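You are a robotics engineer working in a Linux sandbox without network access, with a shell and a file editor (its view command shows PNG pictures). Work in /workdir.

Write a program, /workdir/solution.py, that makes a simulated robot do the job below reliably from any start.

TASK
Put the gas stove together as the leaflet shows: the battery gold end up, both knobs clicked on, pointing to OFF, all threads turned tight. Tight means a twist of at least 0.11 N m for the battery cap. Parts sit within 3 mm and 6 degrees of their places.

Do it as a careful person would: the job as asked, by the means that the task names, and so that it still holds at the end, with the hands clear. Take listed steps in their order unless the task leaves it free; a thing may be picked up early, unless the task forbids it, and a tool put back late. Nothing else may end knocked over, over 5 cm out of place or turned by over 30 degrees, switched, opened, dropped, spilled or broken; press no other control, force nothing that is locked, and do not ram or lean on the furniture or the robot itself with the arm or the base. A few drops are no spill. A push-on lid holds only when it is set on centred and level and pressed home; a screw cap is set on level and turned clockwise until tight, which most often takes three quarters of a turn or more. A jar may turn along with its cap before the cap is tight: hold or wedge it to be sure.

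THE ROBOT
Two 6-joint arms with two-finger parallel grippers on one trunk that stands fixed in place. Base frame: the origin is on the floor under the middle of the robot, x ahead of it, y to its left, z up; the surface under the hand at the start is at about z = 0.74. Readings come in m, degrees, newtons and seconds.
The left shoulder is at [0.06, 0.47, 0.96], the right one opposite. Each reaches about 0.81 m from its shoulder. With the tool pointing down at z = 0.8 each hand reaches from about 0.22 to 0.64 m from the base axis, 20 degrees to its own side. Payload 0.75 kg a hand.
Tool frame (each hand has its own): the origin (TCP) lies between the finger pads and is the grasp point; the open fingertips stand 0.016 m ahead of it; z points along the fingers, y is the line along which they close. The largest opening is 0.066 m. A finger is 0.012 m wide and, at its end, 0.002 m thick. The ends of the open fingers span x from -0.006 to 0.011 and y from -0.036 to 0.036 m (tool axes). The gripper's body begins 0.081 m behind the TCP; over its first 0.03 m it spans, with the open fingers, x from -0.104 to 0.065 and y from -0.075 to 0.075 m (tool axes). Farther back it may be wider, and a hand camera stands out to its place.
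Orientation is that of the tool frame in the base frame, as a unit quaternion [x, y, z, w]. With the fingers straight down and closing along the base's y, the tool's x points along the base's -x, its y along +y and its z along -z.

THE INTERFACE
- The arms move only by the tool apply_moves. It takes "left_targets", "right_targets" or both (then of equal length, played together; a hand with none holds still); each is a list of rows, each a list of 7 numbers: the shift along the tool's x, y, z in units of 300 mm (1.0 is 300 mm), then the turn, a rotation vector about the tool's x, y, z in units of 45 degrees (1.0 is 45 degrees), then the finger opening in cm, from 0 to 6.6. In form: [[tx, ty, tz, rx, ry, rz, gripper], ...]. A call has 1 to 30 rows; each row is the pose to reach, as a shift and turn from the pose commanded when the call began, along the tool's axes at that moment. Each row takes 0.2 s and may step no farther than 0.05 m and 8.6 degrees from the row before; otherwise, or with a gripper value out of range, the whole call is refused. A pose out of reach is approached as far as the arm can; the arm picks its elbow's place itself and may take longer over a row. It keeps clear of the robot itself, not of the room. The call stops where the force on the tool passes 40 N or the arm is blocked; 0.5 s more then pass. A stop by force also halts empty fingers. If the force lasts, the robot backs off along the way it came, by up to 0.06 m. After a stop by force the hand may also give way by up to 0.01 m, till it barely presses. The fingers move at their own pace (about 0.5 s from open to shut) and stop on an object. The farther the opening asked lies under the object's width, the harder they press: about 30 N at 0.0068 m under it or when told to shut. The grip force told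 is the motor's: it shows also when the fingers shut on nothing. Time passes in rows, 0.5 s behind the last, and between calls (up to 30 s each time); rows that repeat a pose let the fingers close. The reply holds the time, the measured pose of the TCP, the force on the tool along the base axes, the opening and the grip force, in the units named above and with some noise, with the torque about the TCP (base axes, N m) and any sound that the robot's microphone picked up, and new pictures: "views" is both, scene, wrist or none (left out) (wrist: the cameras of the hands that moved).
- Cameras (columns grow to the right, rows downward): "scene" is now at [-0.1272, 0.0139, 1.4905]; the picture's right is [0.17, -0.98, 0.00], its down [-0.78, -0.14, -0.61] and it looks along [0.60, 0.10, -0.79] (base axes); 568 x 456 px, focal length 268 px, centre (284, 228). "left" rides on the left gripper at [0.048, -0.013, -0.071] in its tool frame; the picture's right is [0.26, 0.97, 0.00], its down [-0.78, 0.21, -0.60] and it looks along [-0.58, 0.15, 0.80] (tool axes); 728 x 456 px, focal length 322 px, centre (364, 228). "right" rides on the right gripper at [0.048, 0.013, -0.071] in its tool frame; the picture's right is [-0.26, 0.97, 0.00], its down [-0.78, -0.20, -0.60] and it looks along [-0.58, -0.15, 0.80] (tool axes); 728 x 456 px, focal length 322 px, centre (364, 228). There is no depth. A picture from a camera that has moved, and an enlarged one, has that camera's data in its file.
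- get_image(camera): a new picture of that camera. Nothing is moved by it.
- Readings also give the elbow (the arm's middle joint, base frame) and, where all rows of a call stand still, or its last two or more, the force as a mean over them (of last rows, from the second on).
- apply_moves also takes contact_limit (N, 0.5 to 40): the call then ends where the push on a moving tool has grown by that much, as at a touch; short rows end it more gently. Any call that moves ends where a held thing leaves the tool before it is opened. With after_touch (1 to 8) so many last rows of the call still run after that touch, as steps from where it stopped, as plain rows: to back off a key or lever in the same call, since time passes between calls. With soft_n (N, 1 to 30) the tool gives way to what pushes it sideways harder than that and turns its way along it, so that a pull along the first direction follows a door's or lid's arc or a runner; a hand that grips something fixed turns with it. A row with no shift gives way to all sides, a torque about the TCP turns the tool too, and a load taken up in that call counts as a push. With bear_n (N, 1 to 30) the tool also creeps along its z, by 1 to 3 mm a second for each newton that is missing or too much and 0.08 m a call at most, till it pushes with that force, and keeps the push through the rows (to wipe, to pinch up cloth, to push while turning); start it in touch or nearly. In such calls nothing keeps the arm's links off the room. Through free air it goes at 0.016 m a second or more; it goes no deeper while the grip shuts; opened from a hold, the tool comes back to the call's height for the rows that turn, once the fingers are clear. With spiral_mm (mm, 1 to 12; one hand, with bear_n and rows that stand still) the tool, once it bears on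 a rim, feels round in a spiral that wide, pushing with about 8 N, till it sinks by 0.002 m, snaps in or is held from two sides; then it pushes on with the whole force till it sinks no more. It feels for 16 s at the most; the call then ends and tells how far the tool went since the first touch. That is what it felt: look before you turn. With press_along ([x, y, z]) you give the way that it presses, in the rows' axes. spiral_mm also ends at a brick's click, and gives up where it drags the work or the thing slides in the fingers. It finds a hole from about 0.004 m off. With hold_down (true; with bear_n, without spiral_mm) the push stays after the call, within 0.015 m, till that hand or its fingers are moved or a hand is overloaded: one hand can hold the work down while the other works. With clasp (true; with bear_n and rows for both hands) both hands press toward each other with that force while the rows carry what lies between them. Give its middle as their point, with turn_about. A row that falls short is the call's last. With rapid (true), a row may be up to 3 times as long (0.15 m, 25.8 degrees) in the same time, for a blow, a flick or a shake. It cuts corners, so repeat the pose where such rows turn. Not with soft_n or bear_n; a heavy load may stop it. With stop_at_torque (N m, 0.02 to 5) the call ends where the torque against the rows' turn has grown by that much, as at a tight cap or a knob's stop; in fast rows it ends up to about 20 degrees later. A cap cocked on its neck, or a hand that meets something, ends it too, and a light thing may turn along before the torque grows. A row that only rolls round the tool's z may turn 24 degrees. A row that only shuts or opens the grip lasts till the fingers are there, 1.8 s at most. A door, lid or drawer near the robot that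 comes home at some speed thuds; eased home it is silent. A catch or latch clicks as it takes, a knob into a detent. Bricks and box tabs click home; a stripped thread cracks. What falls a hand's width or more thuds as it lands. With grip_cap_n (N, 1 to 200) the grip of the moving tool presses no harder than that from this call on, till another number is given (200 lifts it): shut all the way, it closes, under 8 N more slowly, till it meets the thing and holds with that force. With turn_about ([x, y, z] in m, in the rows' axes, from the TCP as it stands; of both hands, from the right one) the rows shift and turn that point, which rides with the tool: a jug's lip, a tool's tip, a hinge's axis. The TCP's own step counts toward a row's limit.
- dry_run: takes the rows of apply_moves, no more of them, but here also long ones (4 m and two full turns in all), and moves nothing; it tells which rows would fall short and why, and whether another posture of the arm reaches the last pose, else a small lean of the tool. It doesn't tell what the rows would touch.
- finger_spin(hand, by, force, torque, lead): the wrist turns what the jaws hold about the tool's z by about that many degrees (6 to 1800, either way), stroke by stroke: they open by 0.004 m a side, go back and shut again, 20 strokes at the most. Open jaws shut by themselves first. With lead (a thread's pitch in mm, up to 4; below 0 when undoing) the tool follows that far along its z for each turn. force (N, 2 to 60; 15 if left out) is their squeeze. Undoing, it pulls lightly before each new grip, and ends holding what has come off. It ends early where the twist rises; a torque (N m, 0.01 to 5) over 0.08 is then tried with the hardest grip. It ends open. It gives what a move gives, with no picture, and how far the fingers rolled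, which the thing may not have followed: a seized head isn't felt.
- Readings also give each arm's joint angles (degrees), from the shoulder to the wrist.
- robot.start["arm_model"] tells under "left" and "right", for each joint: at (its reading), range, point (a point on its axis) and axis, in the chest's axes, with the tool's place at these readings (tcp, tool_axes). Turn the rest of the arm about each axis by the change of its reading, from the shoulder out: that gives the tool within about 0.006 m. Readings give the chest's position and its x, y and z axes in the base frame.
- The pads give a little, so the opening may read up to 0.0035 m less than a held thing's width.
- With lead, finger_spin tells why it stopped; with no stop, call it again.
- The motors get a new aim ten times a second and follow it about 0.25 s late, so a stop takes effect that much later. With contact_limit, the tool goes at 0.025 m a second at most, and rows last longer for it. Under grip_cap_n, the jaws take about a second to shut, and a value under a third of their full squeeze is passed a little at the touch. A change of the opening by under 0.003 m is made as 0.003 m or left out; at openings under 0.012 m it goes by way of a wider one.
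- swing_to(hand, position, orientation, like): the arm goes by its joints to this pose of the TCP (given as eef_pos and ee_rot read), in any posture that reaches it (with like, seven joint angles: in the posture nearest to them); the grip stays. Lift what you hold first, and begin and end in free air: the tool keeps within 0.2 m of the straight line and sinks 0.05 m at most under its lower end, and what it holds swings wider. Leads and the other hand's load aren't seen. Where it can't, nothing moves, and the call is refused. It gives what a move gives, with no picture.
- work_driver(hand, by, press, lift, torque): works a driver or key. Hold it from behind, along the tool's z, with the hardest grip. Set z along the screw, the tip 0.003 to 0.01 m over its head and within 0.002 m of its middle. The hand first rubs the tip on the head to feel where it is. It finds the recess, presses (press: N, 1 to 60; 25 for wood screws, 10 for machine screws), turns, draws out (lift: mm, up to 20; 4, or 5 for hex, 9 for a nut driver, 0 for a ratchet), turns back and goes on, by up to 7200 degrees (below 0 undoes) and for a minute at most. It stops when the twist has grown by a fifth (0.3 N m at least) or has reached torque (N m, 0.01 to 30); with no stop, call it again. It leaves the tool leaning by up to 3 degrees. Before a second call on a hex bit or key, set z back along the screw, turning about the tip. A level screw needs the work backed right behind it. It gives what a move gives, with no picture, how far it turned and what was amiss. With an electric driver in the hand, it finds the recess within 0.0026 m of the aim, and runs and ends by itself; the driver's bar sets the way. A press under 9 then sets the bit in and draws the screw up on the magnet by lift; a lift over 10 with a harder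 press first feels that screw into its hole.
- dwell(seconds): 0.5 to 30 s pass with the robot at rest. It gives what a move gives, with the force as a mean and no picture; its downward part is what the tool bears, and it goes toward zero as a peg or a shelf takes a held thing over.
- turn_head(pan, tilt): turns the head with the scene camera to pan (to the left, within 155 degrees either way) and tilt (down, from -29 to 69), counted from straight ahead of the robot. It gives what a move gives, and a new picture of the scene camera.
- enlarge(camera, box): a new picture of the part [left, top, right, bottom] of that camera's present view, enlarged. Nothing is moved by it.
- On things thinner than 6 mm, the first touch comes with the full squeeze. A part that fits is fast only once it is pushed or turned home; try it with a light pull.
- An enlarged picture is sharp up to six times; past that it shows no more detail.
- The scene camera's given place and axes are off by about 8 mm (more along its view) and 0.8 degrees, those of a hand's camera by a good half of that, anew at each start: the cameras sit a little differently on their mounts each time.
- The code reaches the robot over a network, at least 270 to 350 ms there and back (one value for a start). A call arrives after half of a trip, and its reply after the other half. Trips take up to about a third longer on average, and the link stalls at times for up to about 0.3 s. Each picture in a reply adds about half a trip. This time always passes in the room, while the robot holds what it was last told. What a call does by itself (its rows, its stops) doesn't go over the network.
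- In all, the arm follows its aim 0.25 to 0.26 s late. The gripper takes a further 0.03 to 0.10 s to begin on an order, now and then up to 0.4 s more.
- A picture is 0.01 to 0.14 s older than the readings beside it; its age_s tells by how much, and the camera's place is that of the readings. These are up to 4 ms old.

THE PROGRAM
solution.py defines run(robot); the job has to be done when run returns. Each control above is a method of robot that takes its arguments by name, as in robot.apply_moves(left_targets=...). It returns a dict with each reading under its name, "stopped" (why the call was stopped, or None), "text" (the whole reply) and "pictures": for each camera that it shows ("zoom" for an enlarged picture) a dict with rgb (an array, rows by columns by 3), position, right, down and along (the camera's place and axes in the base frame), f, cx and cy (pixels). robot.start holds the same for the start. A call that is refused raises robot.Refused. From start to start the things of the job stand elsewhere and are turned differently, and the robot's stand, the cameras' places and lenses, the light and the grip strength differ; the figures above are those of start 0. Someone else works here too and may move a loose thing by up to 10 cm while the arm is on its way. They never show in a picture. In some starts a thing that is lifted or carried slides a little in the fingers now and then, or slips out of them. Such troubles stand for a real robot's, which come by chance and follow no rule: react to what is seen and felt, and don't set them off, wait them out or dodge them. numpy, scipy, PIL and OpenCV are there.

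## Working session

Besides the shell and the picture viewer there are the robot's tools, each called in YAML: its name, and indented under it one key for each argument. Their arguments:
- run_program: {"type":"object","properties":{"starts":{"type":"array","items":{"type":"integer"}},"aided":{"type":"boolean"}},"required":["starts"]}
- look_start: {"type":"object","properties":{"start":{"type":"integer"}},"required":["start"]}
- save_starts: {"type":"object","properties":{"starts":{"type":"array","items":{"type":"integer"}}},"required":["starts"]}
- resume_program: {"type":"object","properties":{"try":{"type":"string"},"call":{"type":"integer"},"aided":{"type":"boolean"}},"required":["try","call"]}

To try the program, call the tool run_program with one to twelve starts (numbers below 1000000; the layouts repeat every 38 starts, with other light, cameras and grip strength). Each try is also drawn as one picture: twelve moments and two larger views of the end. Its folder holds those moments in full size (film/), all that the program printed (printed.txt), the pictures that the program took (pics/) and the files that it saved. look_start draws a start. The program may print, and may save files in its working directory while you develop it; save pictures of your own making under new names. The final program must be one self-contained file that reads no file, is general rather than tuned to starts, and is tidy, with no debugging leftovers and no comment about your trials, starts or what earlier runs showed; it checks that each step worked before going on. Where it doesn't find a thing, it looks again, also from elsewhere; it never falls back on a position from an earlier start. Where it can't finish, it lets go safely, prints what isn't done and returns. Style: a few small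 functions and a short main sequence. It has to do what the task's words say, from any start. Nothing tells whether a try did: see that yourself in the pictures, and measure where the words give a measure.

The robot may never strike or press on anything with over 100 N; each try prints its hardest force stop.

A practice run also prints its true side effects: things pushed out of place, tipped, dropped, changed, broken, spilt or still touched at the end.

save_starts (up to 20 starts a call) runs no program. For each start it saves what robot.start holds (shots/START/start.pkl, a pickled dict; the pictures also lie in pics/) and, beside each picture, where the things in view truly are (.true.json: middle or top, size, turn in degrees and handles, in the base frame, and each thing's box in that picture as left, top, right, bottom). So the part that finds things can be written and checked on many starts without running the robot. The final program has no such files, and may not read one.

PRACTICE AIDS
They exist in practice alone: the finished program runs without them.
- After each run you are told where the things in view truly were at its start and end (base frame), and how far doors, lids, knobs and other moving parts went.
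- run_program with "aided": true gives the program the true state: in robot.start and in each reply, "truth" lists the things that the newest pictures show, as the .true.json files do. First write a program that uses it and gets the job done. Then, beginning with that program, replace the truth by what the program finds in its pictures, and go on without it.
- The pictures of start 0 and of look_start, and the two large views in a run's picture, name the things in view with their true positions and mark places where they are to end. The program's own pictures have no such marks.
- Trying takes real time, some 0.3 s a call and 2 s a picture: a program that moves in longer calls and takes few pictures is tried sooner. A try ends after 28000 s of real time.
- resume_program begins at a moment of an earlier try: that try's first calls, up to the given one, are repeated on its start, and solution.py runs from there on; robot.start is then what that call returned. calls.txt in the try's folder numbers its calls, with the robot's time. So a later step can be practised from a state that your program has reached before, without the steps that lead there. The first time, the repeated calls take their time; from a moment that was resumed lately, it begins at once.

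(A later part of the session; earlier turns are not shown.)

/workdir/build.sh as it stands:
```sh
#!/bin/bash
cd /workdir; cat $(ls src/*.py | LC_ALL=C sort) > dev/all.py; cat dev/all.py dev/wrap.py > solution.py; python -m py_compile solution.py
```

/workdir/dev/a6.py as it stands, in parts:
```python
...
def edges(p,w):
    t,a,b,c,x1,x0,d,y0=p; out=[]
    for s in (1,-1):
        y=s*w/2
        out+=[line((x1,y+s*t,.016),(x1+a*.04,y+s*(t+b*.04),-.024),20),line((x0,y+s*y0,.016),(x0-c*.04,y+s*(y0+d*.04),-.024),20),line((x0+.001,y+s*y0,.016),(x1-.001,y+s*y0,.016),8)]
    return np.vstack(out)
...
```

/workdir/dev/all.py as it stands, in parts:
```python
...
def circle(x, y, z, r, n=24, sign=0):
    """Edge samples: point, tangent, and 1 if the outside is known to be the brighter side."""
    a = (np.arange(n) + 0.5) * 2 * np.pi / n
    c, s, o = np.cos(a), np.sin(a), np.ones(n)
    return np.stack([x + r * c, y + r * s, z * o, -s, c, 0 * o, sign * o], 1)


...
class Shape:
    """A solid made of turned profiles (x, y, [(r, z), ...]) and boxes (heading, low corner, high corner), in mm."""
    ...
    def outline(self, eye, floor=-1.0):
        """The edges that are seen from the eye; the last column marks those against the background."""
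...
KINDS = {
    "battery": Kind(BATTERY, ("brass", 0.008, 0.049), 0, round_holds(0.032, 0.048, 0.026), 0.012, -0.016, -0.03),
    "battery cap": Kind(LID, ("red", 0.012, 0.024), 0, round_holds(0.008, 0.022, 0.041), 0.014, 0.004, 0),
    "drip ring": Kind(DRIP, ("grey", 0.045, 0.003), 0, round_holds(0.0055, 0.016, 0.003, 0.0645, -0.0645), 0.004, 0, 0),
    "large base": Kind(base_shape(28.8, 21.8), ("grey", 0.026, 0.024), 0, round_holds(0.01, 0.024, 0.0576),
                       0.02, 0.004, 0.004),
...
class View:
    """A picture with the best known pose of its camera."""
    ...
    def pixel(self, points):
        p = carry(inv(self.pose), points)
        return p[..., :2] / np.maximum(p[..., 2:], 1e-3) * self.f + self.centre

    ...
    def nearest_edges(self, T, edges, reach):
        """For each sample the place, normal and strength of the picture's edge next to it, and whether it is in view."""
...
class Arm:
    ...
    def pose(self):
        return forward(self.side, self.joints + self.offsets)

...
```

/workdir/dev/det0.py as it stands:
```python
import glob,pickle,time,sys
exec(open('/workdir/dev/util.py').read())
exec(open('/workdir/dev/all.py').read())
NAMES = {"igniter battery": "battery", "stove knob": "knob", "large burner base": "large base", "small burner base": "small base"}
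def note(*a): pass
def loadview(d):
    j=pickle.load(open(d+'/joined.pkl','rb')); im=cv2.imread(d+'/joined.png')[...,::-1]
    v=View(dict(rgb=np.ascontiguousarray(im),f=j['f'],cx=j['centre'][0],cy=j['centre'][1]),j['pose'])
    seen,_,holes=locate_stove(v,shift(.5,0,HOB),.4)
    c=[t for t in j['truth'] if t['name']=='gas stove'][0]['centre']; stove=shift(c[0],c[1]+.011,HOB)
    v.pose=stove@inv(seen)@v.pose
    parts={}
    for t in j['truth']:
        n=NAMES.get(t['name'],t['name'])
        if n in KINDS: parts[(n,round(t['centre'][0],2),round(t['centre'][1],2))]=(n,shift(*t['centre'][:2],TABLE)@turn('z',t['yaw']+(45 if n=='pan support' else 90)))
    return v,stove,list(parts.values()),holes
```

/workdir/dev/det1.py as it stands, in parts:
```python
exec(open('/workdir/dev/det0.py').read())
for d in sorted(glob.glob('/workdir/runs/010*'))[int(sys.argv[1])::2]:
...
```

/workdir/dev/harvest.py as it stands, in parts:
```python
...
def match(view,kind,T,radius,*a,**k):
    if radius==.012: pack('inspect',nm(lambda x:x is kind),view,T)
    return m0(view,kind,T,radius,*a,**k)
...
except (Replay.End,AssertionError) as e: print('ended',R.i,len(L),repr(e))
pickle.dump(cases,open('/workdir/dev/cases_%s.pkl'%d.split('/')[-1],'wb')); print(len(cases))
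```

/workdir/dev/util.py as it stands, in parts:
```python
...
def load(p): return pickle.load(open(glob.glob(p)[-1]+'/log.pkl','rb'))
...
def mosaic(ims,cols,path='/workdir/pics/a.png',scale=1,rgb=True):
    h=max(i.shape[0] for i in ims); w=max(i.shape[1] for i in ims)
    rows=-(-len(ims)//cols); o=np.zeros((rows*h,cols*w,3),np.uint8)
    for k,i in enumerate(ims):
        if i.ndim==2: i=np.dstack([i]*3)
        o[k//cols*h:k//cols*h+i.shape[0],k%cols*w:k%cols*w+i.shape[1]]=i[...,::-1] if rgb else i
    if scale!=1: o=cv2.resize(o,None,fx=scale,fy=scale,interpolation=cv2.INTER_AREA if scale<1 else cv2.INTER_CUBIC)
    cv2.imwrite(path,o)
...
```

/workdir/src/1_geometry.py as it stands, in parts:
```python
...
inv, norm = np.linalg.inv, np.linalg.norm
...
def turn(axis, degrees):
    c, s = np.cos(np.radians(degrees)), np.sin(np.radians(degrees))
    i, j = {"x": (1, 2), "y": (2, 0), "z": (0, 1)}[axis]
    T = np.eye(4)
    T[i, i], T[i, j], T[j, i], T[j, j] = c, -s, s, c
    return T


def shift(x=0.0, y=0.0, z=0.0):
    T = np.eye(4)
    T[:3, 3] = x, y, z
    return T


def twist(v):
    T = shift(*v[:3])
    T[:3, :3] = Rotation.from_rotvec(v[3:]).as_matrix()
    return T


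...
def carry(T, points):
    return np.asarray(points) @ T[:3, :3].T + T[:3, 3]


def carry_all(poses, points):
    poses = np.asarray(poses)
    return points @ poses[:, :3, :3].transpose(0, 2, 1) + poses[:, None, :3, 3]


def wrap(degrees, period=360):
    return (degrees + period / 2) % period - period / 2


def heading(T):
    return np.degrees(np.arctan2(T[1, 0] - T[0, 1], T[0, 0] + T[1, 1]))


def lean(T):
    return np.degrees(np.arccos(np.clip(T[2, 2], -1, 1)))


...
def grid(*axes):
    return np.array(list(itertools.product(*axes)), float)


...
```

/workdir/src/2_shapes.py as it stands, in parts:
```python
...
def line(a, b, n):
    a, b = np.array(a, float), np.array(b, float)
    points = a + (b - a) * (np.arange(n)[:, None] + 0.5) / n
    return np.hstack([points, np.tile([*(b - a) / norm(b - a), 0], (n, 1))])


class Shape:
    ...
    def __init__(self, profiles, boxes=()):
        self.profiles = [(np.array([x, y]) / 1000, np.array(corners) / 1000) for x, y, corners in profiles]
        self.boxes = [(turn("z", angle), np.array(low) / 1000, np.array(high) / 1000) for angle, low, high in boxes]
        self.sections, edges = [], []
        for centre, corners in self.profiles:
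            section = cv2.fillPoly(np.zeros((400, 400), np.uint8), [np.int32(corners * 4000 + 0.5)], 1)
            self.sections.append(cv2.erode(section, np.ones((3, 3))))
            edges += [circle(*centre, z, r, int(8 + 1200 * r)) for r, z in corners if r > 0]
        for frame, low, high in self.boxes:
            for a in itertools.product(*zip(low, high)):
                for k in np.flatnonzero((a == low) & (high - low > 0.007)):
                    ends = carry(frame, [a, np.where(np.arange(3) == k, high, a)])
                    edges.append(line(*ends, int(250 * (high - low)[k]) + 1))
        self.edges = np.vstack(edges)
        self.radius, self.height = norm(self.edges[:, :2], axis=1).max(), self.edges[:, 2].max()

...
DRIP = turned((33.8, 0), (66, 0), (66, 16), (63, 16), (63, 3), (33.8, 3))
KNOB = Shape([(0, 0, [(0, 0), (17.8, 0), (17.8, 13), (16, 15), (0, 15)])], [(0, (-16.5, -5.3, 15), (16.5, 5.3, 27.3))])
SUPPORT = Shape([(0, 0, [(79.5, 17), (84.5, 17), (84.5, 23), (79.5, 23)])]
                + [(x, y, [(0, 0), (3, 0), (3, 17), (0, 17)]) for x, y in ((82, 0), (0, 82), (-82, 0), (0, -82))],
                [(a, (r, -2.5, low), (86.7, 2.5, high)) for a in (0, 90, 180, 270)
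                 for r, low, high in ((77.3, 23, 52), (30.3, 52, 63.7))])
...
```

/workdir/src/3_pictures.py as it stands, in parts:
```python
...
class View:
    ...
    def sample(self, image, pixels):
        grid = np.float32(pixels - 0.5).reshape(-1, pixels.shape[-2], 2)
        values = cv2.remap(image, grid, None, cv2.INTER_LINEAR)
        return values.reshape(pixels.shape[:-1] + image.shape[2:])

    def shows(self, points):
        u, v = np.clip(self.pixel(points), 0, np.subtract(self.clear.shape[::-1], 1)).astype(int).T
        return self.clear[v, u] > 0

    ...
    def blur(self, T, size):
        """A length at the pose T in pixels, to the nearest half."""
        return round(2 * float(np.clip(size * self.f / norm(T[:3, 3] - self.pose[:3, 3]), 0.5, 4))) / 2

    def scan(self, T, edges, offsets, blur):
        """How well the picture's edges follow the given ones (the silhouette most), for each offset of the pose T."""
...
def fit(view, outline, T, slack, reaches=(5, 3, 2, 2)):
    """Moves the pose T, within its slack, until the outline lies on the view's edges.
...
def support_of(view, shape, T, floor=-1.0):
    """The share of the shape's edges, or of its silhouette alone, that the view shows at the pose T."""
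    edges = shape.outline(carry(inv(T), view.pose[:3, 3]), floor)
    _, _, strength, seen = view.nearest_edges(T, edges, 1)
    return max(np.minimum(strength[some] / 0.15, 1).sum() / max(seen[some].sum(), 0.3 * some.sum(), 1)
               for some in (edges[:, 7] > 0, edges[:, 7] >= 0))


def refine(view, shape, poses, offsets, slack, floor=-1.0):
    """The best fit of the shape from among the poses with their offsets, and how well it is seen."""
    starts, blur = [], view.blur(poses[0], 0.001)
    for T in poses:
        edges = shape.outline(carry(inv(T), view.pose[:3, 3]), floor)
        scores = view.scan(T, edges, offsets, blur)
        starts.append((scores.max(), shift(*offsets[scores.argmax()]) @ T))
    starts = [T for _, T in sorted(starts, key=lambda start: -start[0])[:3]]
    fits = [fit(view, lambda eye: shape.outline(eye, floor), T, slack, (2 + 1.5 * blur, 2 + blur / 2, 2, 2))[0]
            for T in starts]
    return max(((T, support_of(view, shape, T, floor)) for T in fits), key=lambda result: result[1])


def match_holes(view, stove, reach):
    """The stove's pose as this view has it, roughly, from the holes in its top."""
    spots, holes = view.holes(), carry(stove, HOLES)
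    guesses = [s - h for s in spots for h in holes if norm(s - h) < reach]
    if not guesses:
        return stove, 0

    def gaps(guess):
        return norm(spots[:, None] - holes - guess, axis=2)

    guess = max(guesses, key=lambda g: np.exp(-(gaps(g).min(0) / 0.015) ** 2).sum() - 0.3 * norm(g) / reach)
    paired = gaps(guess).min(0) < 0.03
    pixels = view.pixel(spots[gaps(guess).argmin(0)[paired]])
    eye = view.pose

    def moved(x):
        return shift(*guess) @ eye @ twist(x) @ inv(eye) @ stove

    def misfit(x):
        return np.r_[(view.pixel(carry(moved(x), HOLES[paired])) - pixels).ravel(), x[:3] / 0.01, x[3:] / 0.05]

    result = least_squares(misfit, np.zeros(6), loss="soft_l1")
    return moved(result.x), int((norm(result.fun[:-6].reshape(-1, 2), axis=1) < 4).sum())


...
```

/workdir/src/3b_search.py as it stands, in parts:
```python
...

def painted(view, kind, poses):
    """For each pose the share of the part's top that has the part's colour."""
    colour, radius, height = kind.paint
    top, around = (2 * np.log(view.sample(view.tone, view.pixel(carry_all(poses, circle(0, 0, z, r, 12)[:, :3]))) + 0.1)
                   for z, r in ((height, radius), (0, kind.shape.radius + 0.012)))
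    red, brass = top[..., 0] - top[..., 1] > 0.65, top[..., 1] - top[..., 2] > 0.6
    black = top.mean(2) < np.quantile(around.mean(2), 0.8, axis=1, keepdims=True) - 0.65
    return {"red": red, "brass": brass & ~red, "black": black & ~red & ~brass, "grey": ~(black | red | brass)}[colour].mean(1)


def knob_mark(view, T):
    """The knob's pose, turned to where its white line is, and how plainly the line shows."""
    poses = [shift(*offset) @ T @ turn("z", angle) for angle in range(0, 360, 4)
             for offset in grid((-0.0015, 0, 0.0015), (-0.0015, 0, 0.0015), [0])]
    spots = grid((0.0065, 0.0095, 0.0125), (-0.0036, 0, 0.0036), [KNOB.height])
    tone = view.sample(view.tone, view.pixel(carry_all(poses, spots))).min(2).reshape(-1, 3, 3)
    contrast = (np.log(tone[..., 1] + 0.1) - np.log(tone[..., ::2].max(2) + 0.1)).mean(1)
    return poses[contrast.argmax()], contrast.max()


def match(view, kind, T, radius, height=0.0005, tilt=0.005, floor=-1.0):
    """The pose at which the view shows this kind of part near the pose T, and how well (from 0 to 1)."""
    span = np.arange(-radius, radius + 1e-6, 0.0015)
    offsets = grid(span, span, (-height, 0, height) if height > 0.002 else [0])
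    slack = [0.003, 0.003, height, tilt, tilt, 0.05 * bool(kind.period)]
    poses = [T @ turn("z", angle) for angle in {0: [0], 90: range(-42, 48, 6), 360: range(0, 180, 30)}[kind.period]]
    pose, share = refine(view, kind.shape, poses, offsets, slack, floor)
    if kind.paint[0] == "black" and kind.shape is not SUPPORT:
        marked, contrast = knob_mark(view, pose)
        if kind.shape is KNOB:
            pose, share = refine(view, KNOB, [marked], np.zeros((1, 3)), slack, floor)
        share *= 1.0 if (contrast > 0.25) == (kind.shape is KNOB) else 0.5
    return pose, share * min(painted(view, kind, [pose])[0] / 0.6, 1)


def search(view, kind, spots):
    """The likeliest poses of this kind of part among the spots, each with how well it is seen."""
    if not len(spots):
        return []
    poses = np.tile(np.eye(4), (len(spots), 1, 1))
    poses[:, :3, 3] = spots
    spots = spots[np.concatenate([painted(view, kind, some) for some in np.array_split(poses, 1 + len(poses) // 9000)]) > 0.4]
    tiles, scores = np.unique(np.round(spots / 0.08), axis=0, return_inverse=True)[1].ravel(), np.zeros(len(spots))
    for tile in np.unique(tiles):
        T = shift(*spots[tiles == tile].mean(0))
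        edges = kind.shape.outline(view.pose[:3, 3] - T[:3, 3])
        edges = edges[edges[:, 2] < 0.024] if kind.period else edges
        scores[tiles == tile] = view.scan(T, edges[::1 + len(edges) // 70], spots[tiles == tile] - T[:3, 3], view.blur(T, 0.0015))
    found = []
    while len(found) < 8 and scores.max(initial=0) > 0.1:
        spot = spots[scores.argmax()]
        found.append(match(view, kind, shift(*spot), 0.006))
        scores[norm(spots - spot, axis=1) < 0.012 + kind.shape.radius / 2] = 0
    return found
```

```bash
cd /workdir && cat > dev/cs.py <<'EOF'
exec(open('/workdir/dev/det0.py').read())
def show(*a): pass
def cases(kind=None,name=None,pat='*'):
    return [c for f in sorted(glob.glob('/workdir/dev/cases_%s.pkl'%pat)) for c in pickle.load(open(f,'rb')) if kind in (None,c['kind']) and (name is None or name in c['name'])]
def cview(c):
    v=View(dict(rgb=np.ascontiguousarray(cv2.imread(c['file'])[...,::-1]),f=c['f'],cx=c['centre'][0],cy=c['centre'][1]),c['pose']); v.clear=cv2.imdecode(c['clear'],0); return v
def crop(v,shape,T,size=400,floor=-1,dots=True,label='',mx=9):
    E=shape.outline(carry(inv(T),v.pose[:3,3]),floor); p=v.pixel(carry(T,E[:,:3])); q=np.clip(p,0,v.rgb.shape[1::-1]); c=(q.min(0)+q.max(0))/2; z=min(size/(np.ptp(q,axis=0).max()*1.12),mx)
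    im=cv2.warpAffine((255*(v.rgb/255.)**.7).astype('u1'),np.array([[z,0,size/2-z*(c[0]-.5)],[0,z,size/2-z*(c[1]-.5)]]),(size,size),flags=cv2.INTER_CUBIC)
    if dots:
        for u,w in (p-c)*z+size/2: cv2.circle(im,(int(round(u)),int(round(w))),1,(0,255,0),-1)
    cv2.putText(im,label,(5,20),0,.6,(255,255,0),2); return im
EOF
cat > dev/v.py <<'EOF'
exec(open('/workdir/dev/cs.py').read())
ims=[]
for name,idx in (('drip',(0,1,6)),('knob',(0,3,6))):
    C=cases('inspect',name)
    for i in idx:
        c=C[i]; v=cview(c); sh=KINDS[c['name']].shape
        r=[match(v,KINDS[c['name']],shift(z=z)@c['T'],.009,.0019) for z in (-.004,-.002,0,.002,.004)]
        T,s=max(r,key=lambda x:x[1]); print(c['run'],c['call'],[(round((P-c['T'])[2,3]*1e3,1),round(float(s),2)) for P,s in r])
        ims.append(crop(v,sh,T,600))
mosaic(ims,3)
EOF
python dev/v.py
```

```text
_start77 236 [(np.float64(-3.9), 0.64), (np.float64(-3.8), 0.63), (np.float64(-1.9), 0.52), (np.float64(-1.5), 0.47), (np.float64(3.0), 0.33)]
_start77 256 [(np.float64(-3.5), 0.7), (np.float64(-3.5), 0.69), (np.float64(-0.5), 0.8), (np.float64(-0.4), 0.79), (np.float64(3.0), 0.35)]
_start78 250 [(np.float64(-3.3), 0.62), (np.float64(-2.5), 0.52), (np.float64(-2.4), 0.5), (np.float64(0.5), 0.39), (np.float64(2.6), 0.39)]
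_start77 1078 [(np.float64(0.3), 0.84), (np.float64(0.3), 0.81), (np.float64(0.3), 0.82), (np.float64(0.5), 0.81), (np.float64(0.6), 0.88)]
_start78 817 [(np.float64(-1.4), 0.79), (np.float64(-0.9), 0.61), (np.float64(-0.9), 0.62), (np.float64(-0.7), 0.64), (np.float64(-0.9), 0.77)]
_start82 1293 [(np.float64(1.2), 0.87), (np.float64(1.2), 0.83), (np.float64(1.4), 0.85), (np.float64(1.4), 0.84), (np.float64(1.4), 0.85)]
```

View /workdir/pics/a.png

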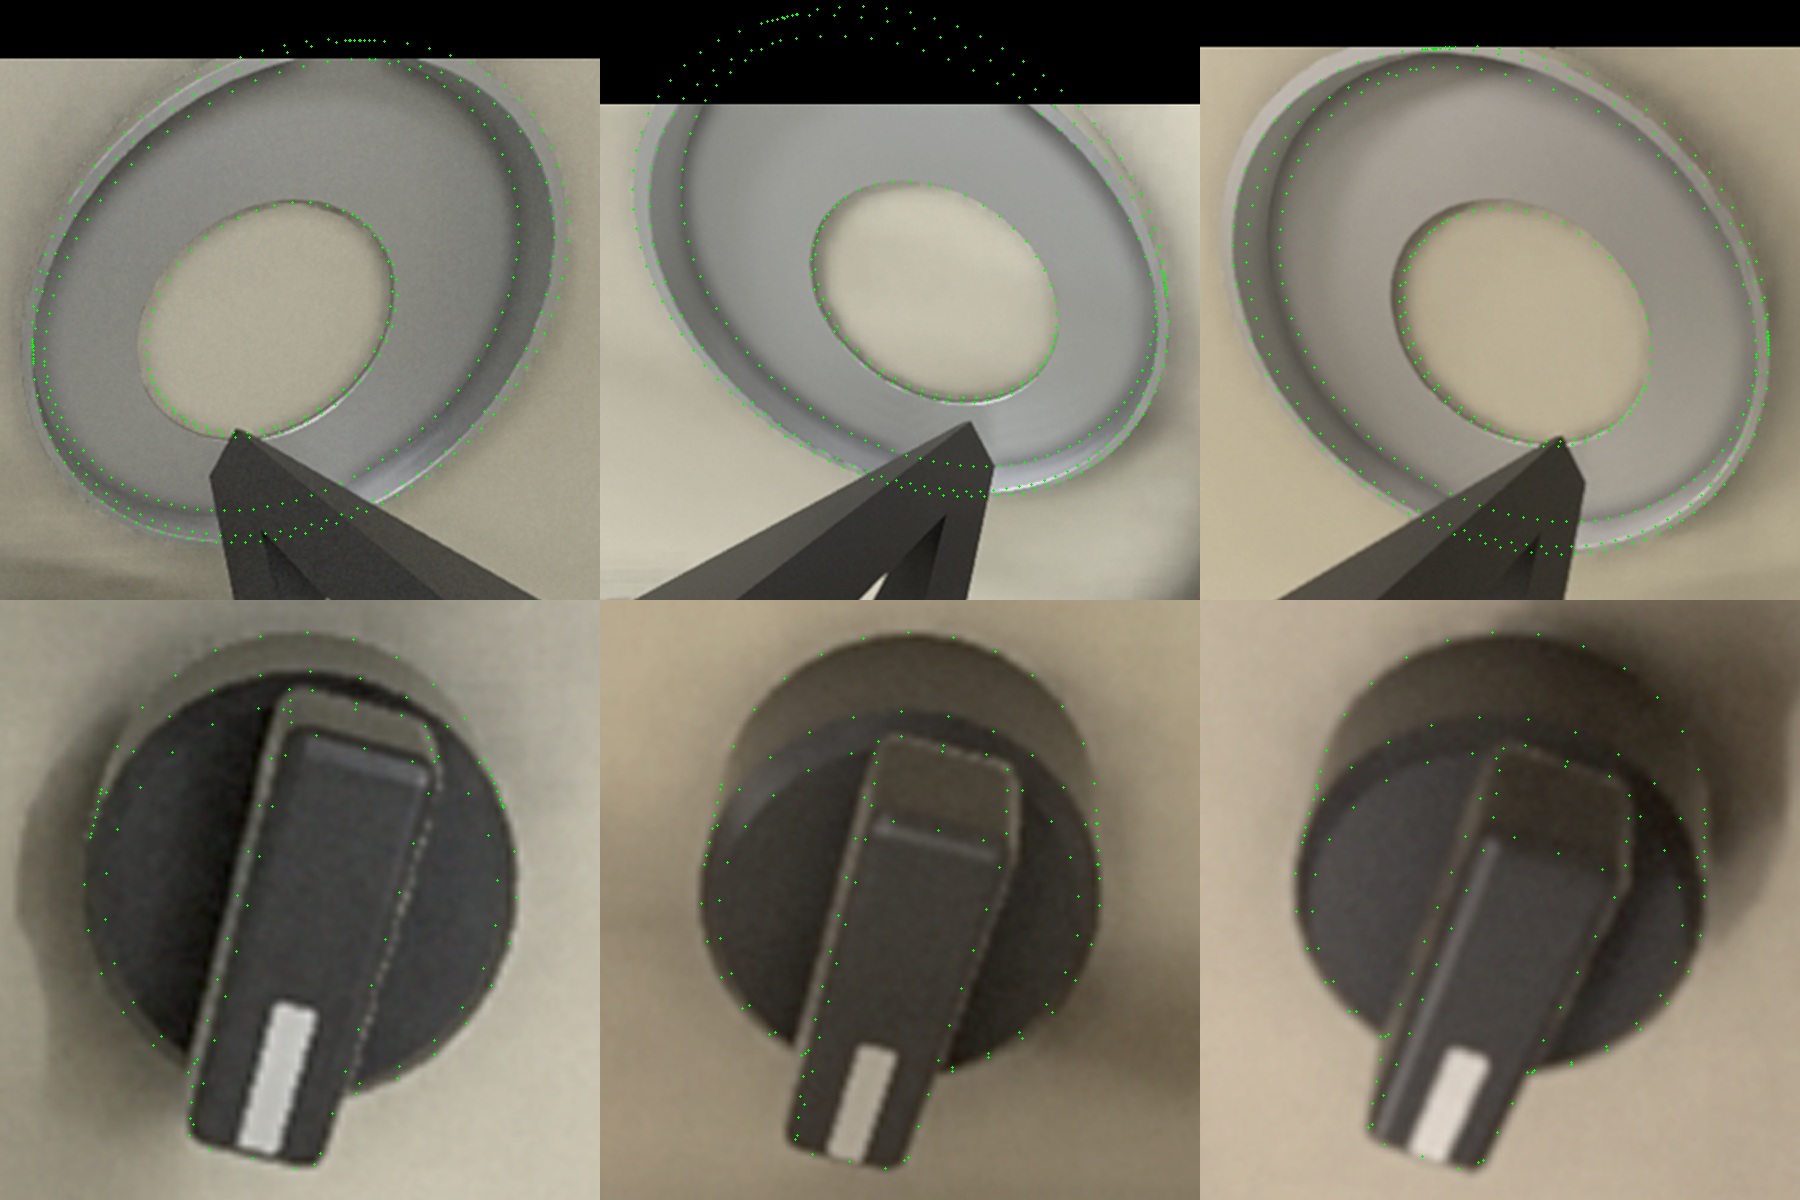

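```bash
cd /workdir && python - <<'EOF'
p='src/3_pictures.py'; s=open(p).read()
a=s.index('def refine'); b=s.index('def match_holes')
s=s[:a]+'''def refine(view, shape, poses, offsets, slack, floor=-1.0):
    """The best fit of the shape from among the poses with their offsets, and how well it is seen."""
    outlines = [shape.outline(carry(inv(T), view.pose[:3, 3]), floor) for T in poses]
    coarse, fine = view.blur(poses[0], 0.0008), view.blur(poses[0], 0.0003)
    scores = np.array([view.scan(T, edges[::1 + len(edges) // 200], offsets, coarse) for T, edges in zip(poses, outlines)])
    nudges, starts = grid(*[np.linspace(-0.001, 0.001, 5)] * 3) * (np.ptp(offsets, axis=0) > 0), []
    while len(starts) < 10 and scores.max() > -1:
        k, j = np.unravel_index(scores.argmax(), scores.shape)
        closer = view.scan(poses[k], outlines[k], offsets[j] + nudges, fine)
        starts.append((closer.max(), shift(*offsets[j] + nudges[closer.argmax()]) @ poses[k]))
        scores[k, norm(offsets - offsets[j], axis=1) < 0.0024] = -1
    fits = [fit(view, lambda eye: shape.outline(eye, floor), T, slack, (3, 2, 2))[0]
            for _, T in sorted(starts, key=lambda start: -start[0])[:3]]
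    return max(((T, support_of(view, shape, T, floor)) for T in fits), key=lambda result: result[1])


'''+s[b:]
open(p,'w').write(s)
p='src/2_shapes.py'; s=open(p).read()
s=s.replace('''[(0, (-16.5, -5.3, 15), (16.5, 5.3, 27.3))])''','''
             [(0, (-16.3, -5.5, 15), (16.3, 5.5, 27)), (0, (4, -1.55, 27), (16, 1.55, 27.6))])''').replace('(0, 15)])], \n','(0, 15)])],\n')
s=s.replace("edges.append(line(*ends, int(250 * (high - low)[k]) + 1))","edges.append(line(*ends, int(400 * (high - low)[k]) + 1))")
open(p,'w').write(s)
p='src/3b_search.py'; s=open(p).read()
a=s.index('def painted'); b=s.index('def knob_mark')
s=s[:a]+'''def painted(view, kind, poses):
    """For each pose the share of the part's top, as far as it is in view, that has the part's colour."""
    colour, radius, height = kind.paint
    points = carry_all(poses, np.vstack([circle(0, 0, height, radius, 12)]
                                        + [circle(0, 0, 0, kind.shape.radius + gap, 8) for gap in (0.012, 0.035)])[:, :3])
    tone = view.sample(view.tone, view.pixel(points)) + 0.1
    top, around, shown = tone[:, :12], np.quantile(tone[:, 12:].max(2), 0.8, axis=1, keepdims=True), view.shows(points[:, :12])
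    red, brass = top[..., 0] > 1.38 * top[..., 1], top[..., 1] > 1.35 * top[..., 2]
    plain, level = ~red & ~brass, top.max(2) / around
    fitting = {"red": red, "brass": brass & ~red, "black": plain & (level < 0.75), "grey": plain & (level > 0.62)}[colour]
    return (fitting & shown).sum(1) / np.maximum(shown.sum(1), 3)


'''+s[b:]
a=s.index('def match'); b=s.index('def search')
s=s[:a]+'''def match(view, kind, T, radius, height=0.0, tilt=0.005, floor=-1.0, turns=(-6, -3, 0, 3, 6)):
    """The pose at which the view shows this kind of part near the pose T, and how well (from 0 to 1)."""
    span = np.arange(-radius, radius + 1e-6, 0.0015)
    offsets = grid(span, span, np.arange(-height, height + 1e-6, 0.0015))
    slack = [0.003, 0.003, max(height / 3, 0.0003), tilt, tilt, 0.1 * bool(kind.period)]
    poses = [T @ turn("z", angle) for angle in (turns if kind.period else [0])]
    pose, share = refine(view, kind.shape, poses, offsets, slack, floor)
    if kind.paint[0] == "black" and kind.shape is not SUPPORT:
        marked, contrast = knob_mark(view, pose)
        if kind.shape is KNOB and abs(wrap(heading(marked) - heading(pose))) > 10:
            pose, share = refine(view, KNOB, [marked @ turn("z", a) for a in (-4, 0, 4)], offsets[:1] * 0, slack, floor)
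        share *= 1.0 if (contrast > 0.25) == (kind.shape is KNOB) else 0.5
    return pose, share * min(painted(view, kind, [pose])[0] / 0.6, 1)


'''+s[b:]
s=s.replace("match(view, kind, shift(*spot), 0.006)","match(view, kind, shift(*spot), 0.006, turns=np.arange(15) * kind.period / 15)")
open(p,'w').write(s)
p='src/3_pictures.py'; s=open(p).read()
s=s.replace('''        u, v = np.clip(self.pixel(points), 0, np.subtract(self.clear.shape[::-1], 1)).astype(int).T
        return self.clear[v, u] > 0''','''        pixels = np.clip(self.pixel(points), 0, np.subtract(self.clear.shape[::-1], 1)).astype(int)
        return self.clear[pixels[..., 1], pixels[..., 0]] > 0''')
open(p,'w').write(s)
EOF
./build.sh; cat > dev/ev1.py <<'EOF'
exec(open('/workdir/dev/cs.py').read())
C=cases('inspect',None,sys.argv[1]); R={}
for c in C:
    v=cview(c); k=KINDS[c['name']]; t0=time.time()
    T,s=match(v,k,c['T'],.012,.0045)
    R.setdefault(c['name'],[]).append((c['run'][-3:],c['call'],s,(T-c['T'])[:3,3]*1e3,time.time()-t0))
for n,r in R.items():
    print('%16s'%n,'%.1fs'%np.mean([x[4] for x in r]),' '.join('%d/%.0f'%(100*x[2],x[3][2])+('@%s:%d'%x[:2] if x[2]<.68 or abs(x[3][2])>3.5 else '') for x in r))
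EOF
export OMP_NUM_THREADS=1; python dev/ev1.py '011*'
```

```text
         battery 0.1s 95/-1 91/-1 90/-0
     battery cap 0.1s 94/-1 88/-2 100/-1 70/-0 88/0 91/1 86/0 90/1 95/1
       drip ring 0.1s 63/-4@t77:236 77/-0 84/-3 76/-0 82/-3 76/0 69/-3 67/-2@t82:583 78/-4@t82:613 83/-1
      large base 0.1s 79/0 83/1 83/-1 74/-2 77/-0 62/2@t82:687
      small base 0.1s 71/-1 75/-1 85/1 68/1 67/-2@t82:711 72/1
large flame ring 0.1s 85/-0 87/0 93/-1 93/0 84/1 83/0
small flame ring 0.1s 81/-0 86/-1 85/-0 90/-1 72/-2 89/-0
large burner cap 0.1s 86/-1 81/-1 75/-2 98/-2 94/-0
small burner cap 0.1s 68/-3 92/-2 92/-2 89/-4@t82:1057 91/-2
     pan support 0.6s 80/1 75/1 79/1 75/-0 84/-0 85/3 71/1 72/1 71/0 79/1 76/0 69/-1 82/0
            knob 0.2s 90/0 85/0 83/-0 81/-1 85/-0 92/1 82/2 77/1 85/2 90/3 79/2 77/-0 82/2 70/1 90/2 90/1
```

```bash
cd /workdir && cat > dev/v.py <<'EOF'
exec(open('/workdir/dev/cs.py').read())
ims=[]
for run,call in (('77',236),('78',250),('82',613)):
    c=[c for c in cases('inspect') if c['run'][-2:]==run and c['call']==call][0]; v=cview(c); k=KINDS[c['name']]
    r=[match(v,k,shift(z=z)@c['T'],.009,0,tilt=t) for z in np.arange(-.006,.003,.001) for t in (.005,.02)]
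    T,s=max(r,key=lambda x:x[1]); print(c['run'],c['call'],[(round(float(P[2,3]-c['T'][2,3])*1e3,1),round(float(s),2)) for P,s in r],lean(T),(T-c['T'])[:3,3]*1e3)
    ims.append(crop(v,k.shape,T,600))
mosaic(ims,3)
EOF
python dev/v.py
```

```text
_start77 236 [(-6.1, 0.55), (-6.1, 0.59), (-4.7, 0.62), (-4.9, 0.6), (-4.0, 0.64), (-4.0, 0.65), (-3.3, 0.62), (-3.2, 0.66), (-1.6, 0.53), (-2.1, 0.57), (-0.6, 0.63), (-0.7, 0.61), (-0.1, 0.64), (-0.1, 0.64), (0.6, 0.63), (0.7, 0.6), (1.8, 0.48), (1.8, 0.52)] 0.983257228119637 [ 0.53  4.55 -3.15]
_start78 250 [(-6.1, 0.63), (-6.1, 0.66), (-4.7, 0.71), (-4.9, 0.74), (-4.0, 0.69), (-4.2, 0.72), (-3.2, 0.65), (-2.9, 0.66), (-1.2, 0.69), (-1.7, 0.7), (-0.5, 0.74), (-0.8, 0.73), (0.0, 0.73), (0.0, 0.75), (0.6, 0.74), (0.6, 0.74), (1.4, 0.65), (1.6, 0.69)] 0.32792121094412674 [-0.74 -0.17  0.03]
_start82 613 [(-5.9, 0.7), (-5.9, 0.72), (-4.9, 0.59), (-4.9, 0.66), (-3.9, 0.77), (-4.1, 0.82), (-3.2, 0.66), (-2.9, 0.65), (-1.9, 0.63), (-2.0, 0.68), (-0.8, 0.7), (-0.9, 0.7), (-0.2, 0.73), (-0.1, 0.76), (0.6, 0.71), (0.9, 0.75), (2.1, 0.59), (2.0, 0.59)] 1.2244145436996683 [ 3.19 -3.81 -4.06]
```

View /workdir/pics/a.png

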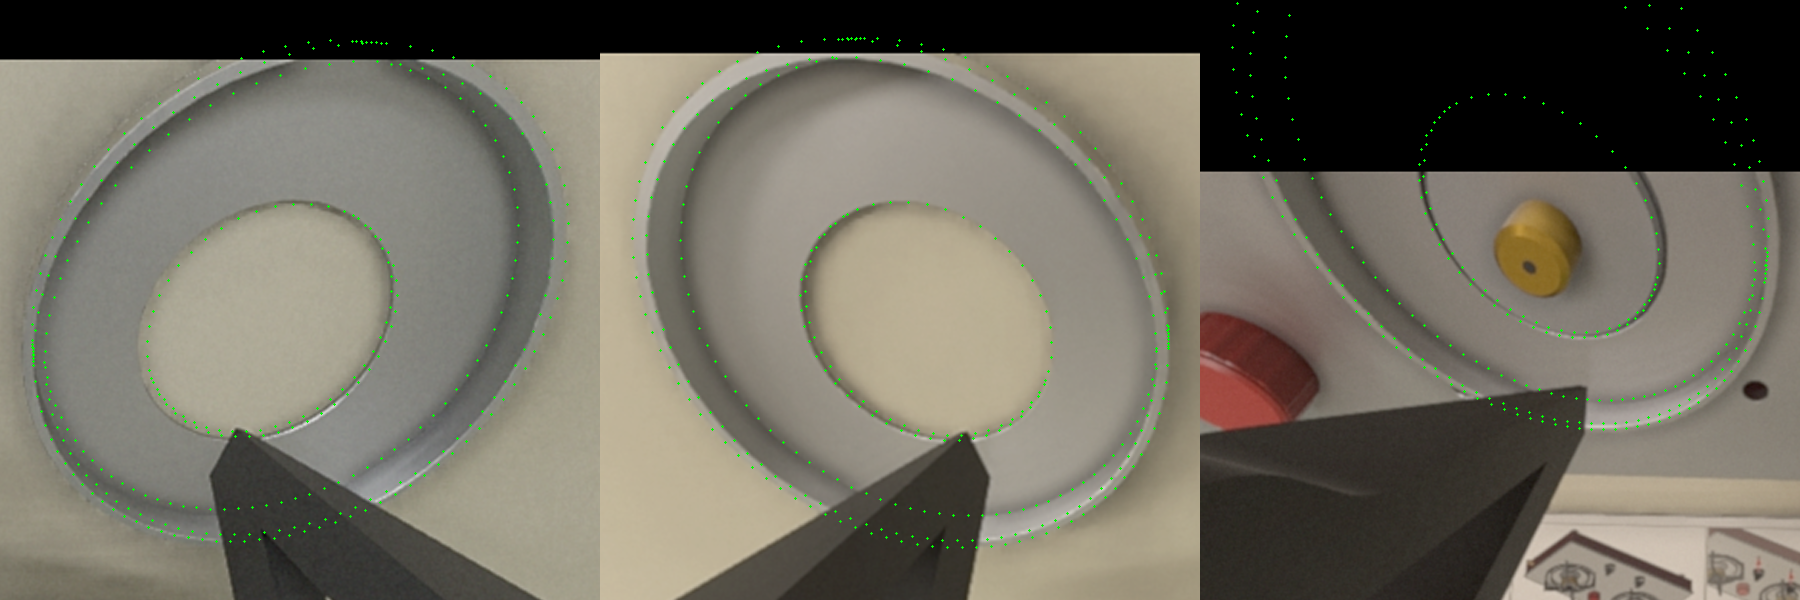

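```bash
cd /workdir && cat > dev/shapefit.py <<'EOF'
exec(open('/workdir/dev/cs.py').read())
for name in sys.argv[1:]:
    k=KINDS[name]; corners=k.shape.profiles[0][1].copy(); c0=corners.copy(); boxes=[(heading(f),l*1e3,h*1e3) for f,l,h in k.shape.boxes]
    C=[c for c in cases('inspect',name)+(cases('sits',name) if name in('drip ring','large base','small base') else []) if c['name']==name][:22]
    V=[cview(c) for c in C]; P=[match(v,k,c['T'],.009,.0015 if c['kind']=='inspect' and name!='drip ring' else 0)[0] for v,c in zip(V,C)]
    for it in range(6):
        sh=Shape([(0,0,corners*1e3)],boxes); A=[];B=[];W=[]; n=len(corners); stat=np.zeros((n,2))
        for j,(v,T) in enumerate(zip(V,P)):
            E=sh.outline(carry(inv(T),v.pose[:3,3])); r=norm(E[:,:2],axis=1); D=np.hypot(r[:,None]-corners[:,0],E[:,2:3]-corners[:,1]); ok=(D.min(1)<1e-6)&(abs(E[:,5])<.1); E=E[ok]; idx=D.argmin(1)[ok]; r=r[ok]
            f,ac,st,seen=v.nearest_edges(T,E,2.5 if it<3 else 2); res=lambda T,p:((v.pixel(carry(T,p))-f)*ac).sum(1); m=res(T,E[:,:3])
            J=np.zeros((len(E),2*n+6*len(V)))
            J[np.arange(len(E)),2*idx]=(res(T,E[:,:3]+1e-5*np.c_[E[:,:2]/r[:,None],0*r])-m)/1e-5; J[np.arange(len(E)),2*idx+1]=(res(T,E[:,:3]+[0,0,1e-5])-m)/1e-5
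            for q in range(6): J[:,2*n+6*j+q]=(res(T@twist(1e-5*np.eye(6)[q]),E[:,:3])-m)/1e-5
            w=np.minimum(st/.15,1)/(1+m**2); A.append(J);B.append(m);W.append(w)
            np.add.at(stat[:,0],idx,np.minimum(st/.15,1)*(abs(m)<1)); np.add.at(stat[:,1],idx,seen)
        A=np.vstack(A);B=np.concatenate(B);W=np.concatenate(W)
        sd=np.r_[np.full(2*n,.0002),np.tile([.01,.01,.0002,.002,.002,1e-4],len(V))]
        x0=np.r_[(corners-c0).ravel(),np.concatenate([[0,0,(T-c['T'])[2,3],0,0,0] for T,c in zip(P,C)])]
        dx=-np.linalg.solve(A.T@(A*W[:,None])+np.diag(sd**-2.),A.T@(W*B)+x0/sd**2)
        corners=corners+dx[:2*n].reshape(-1,2)*(c0[:,:1]>0); P=[T@twist(dx[2*n+6*j:2*n+6*j+6]) for j,T in enumerate(P)]
    print(name,len(C),' '.join('(%.1f,%.1f)>(%.1f,%.1f)%d%%'%(*a*1e3,*b*1e3,100*s[0]/s[1]) for a,b,s in zip(c0,corners,stat) if s[1]>20))
EOF
export OMP_NUM_THREADS=1; python dev/shapefit.py "drip ring" "large base" "small base" "large flame ring" "small flame ring" "large burner cap" "small burner cap" "battery cap" "knob" battery
```

```text
drip ring 20 (33.8,0.0)>(34.5,0.5)62% (66.0,0.0)>(66.0,1.0)62% (66.0,16.0)>(65.9,15.6)75% (63.0,16.0)>(63.2,15.5)89% (63.0,3.0)>(63.0,3.1)62% (33.8,3.0)>(34.0,2.4)90%
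large base 10 (10.6,0.0)>(10.8,0.0)16% (28.8,0.0)>(28.9,-0.0)46% (28.8,24.0)>(28.8,23.9)78% (23.3,24.0)>(23.4,24.2)86% (21.8,22.5)>(21.9,22.4)85% (21.8,17.3)>(21.9,17.3)61% (10.6,17.3)>(10.5,16.9)95%
small base 10 (10.6,0.0)>(10.8,0.1)22% (23.4,0.0)>(23.3,0.1)62% (23.4,24.0)>(23.4,23.8)76% (18.8,24.0)>(18.8,24.3)80% (17.3,22.5)>(17.5,22.3)81% (17.3,17.3)>(17.4,17.3)63% (10.6,17.3)>(10.5,16.9)87%
large flame ring 6 (12.5,0.0)>(12.6,0.2)71% (36.0,6.3)>(36.0,6.3)70% (36.0,15.5)>(36.1,15.2)92% (34.0,17.5)>(34.2,17.5)74% (14.0,17.5)>(14.0,17.7)75% (12.5,16.0)>(12.6,15.9)82%
small flame ring 6 (12.5,0.0)>(12.5,0.2)83% (28.0,6.3)>(27.7,6.2)62% (28.0,15.5)>(27.8,15.2)89% (26.0,17.5)>(26.0,17.6)79% (14.0,17.5)>(13.9,17.6)71% (12.5,16.0)>(12.5,15.9)81%
large burner cap 5 (22.0,6.5)>(21.8,6.7)66% (22.0,14.0)>(21.9,13.8)86% (20.0,16.0)>(20.0,15.8)75%
small burner cap 5 (17.5,6.5)>(17.1,6.7)70% (17.5,14.0)>(17.2,13.7)90% (15.5,16.0)>(15.5,16.0)51%
battery cap 9 (20.5,0.0)>(20.3,0.3)85% (20.5,22.5)>(20.4,22.3)78% (19.0,24.0)>(19.0,23.9)70%
knob 16 (17.8,0.0)>(17.9,-0.1)88% (17.8,13.0)>(18.0,12.7)83% (16.0,15.0)>(16.3,15.6)41%
battery 3 (12.9,1.0)>(12.7,1.1)88% (12.9,33.0)>(13.0,32.7)82% (12.9,48.0)>(12.9,47.9)69% (12.0,49.0)>(12.0,49.0)77% (3.3,50.0)>(3.5,50.2)78%
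```

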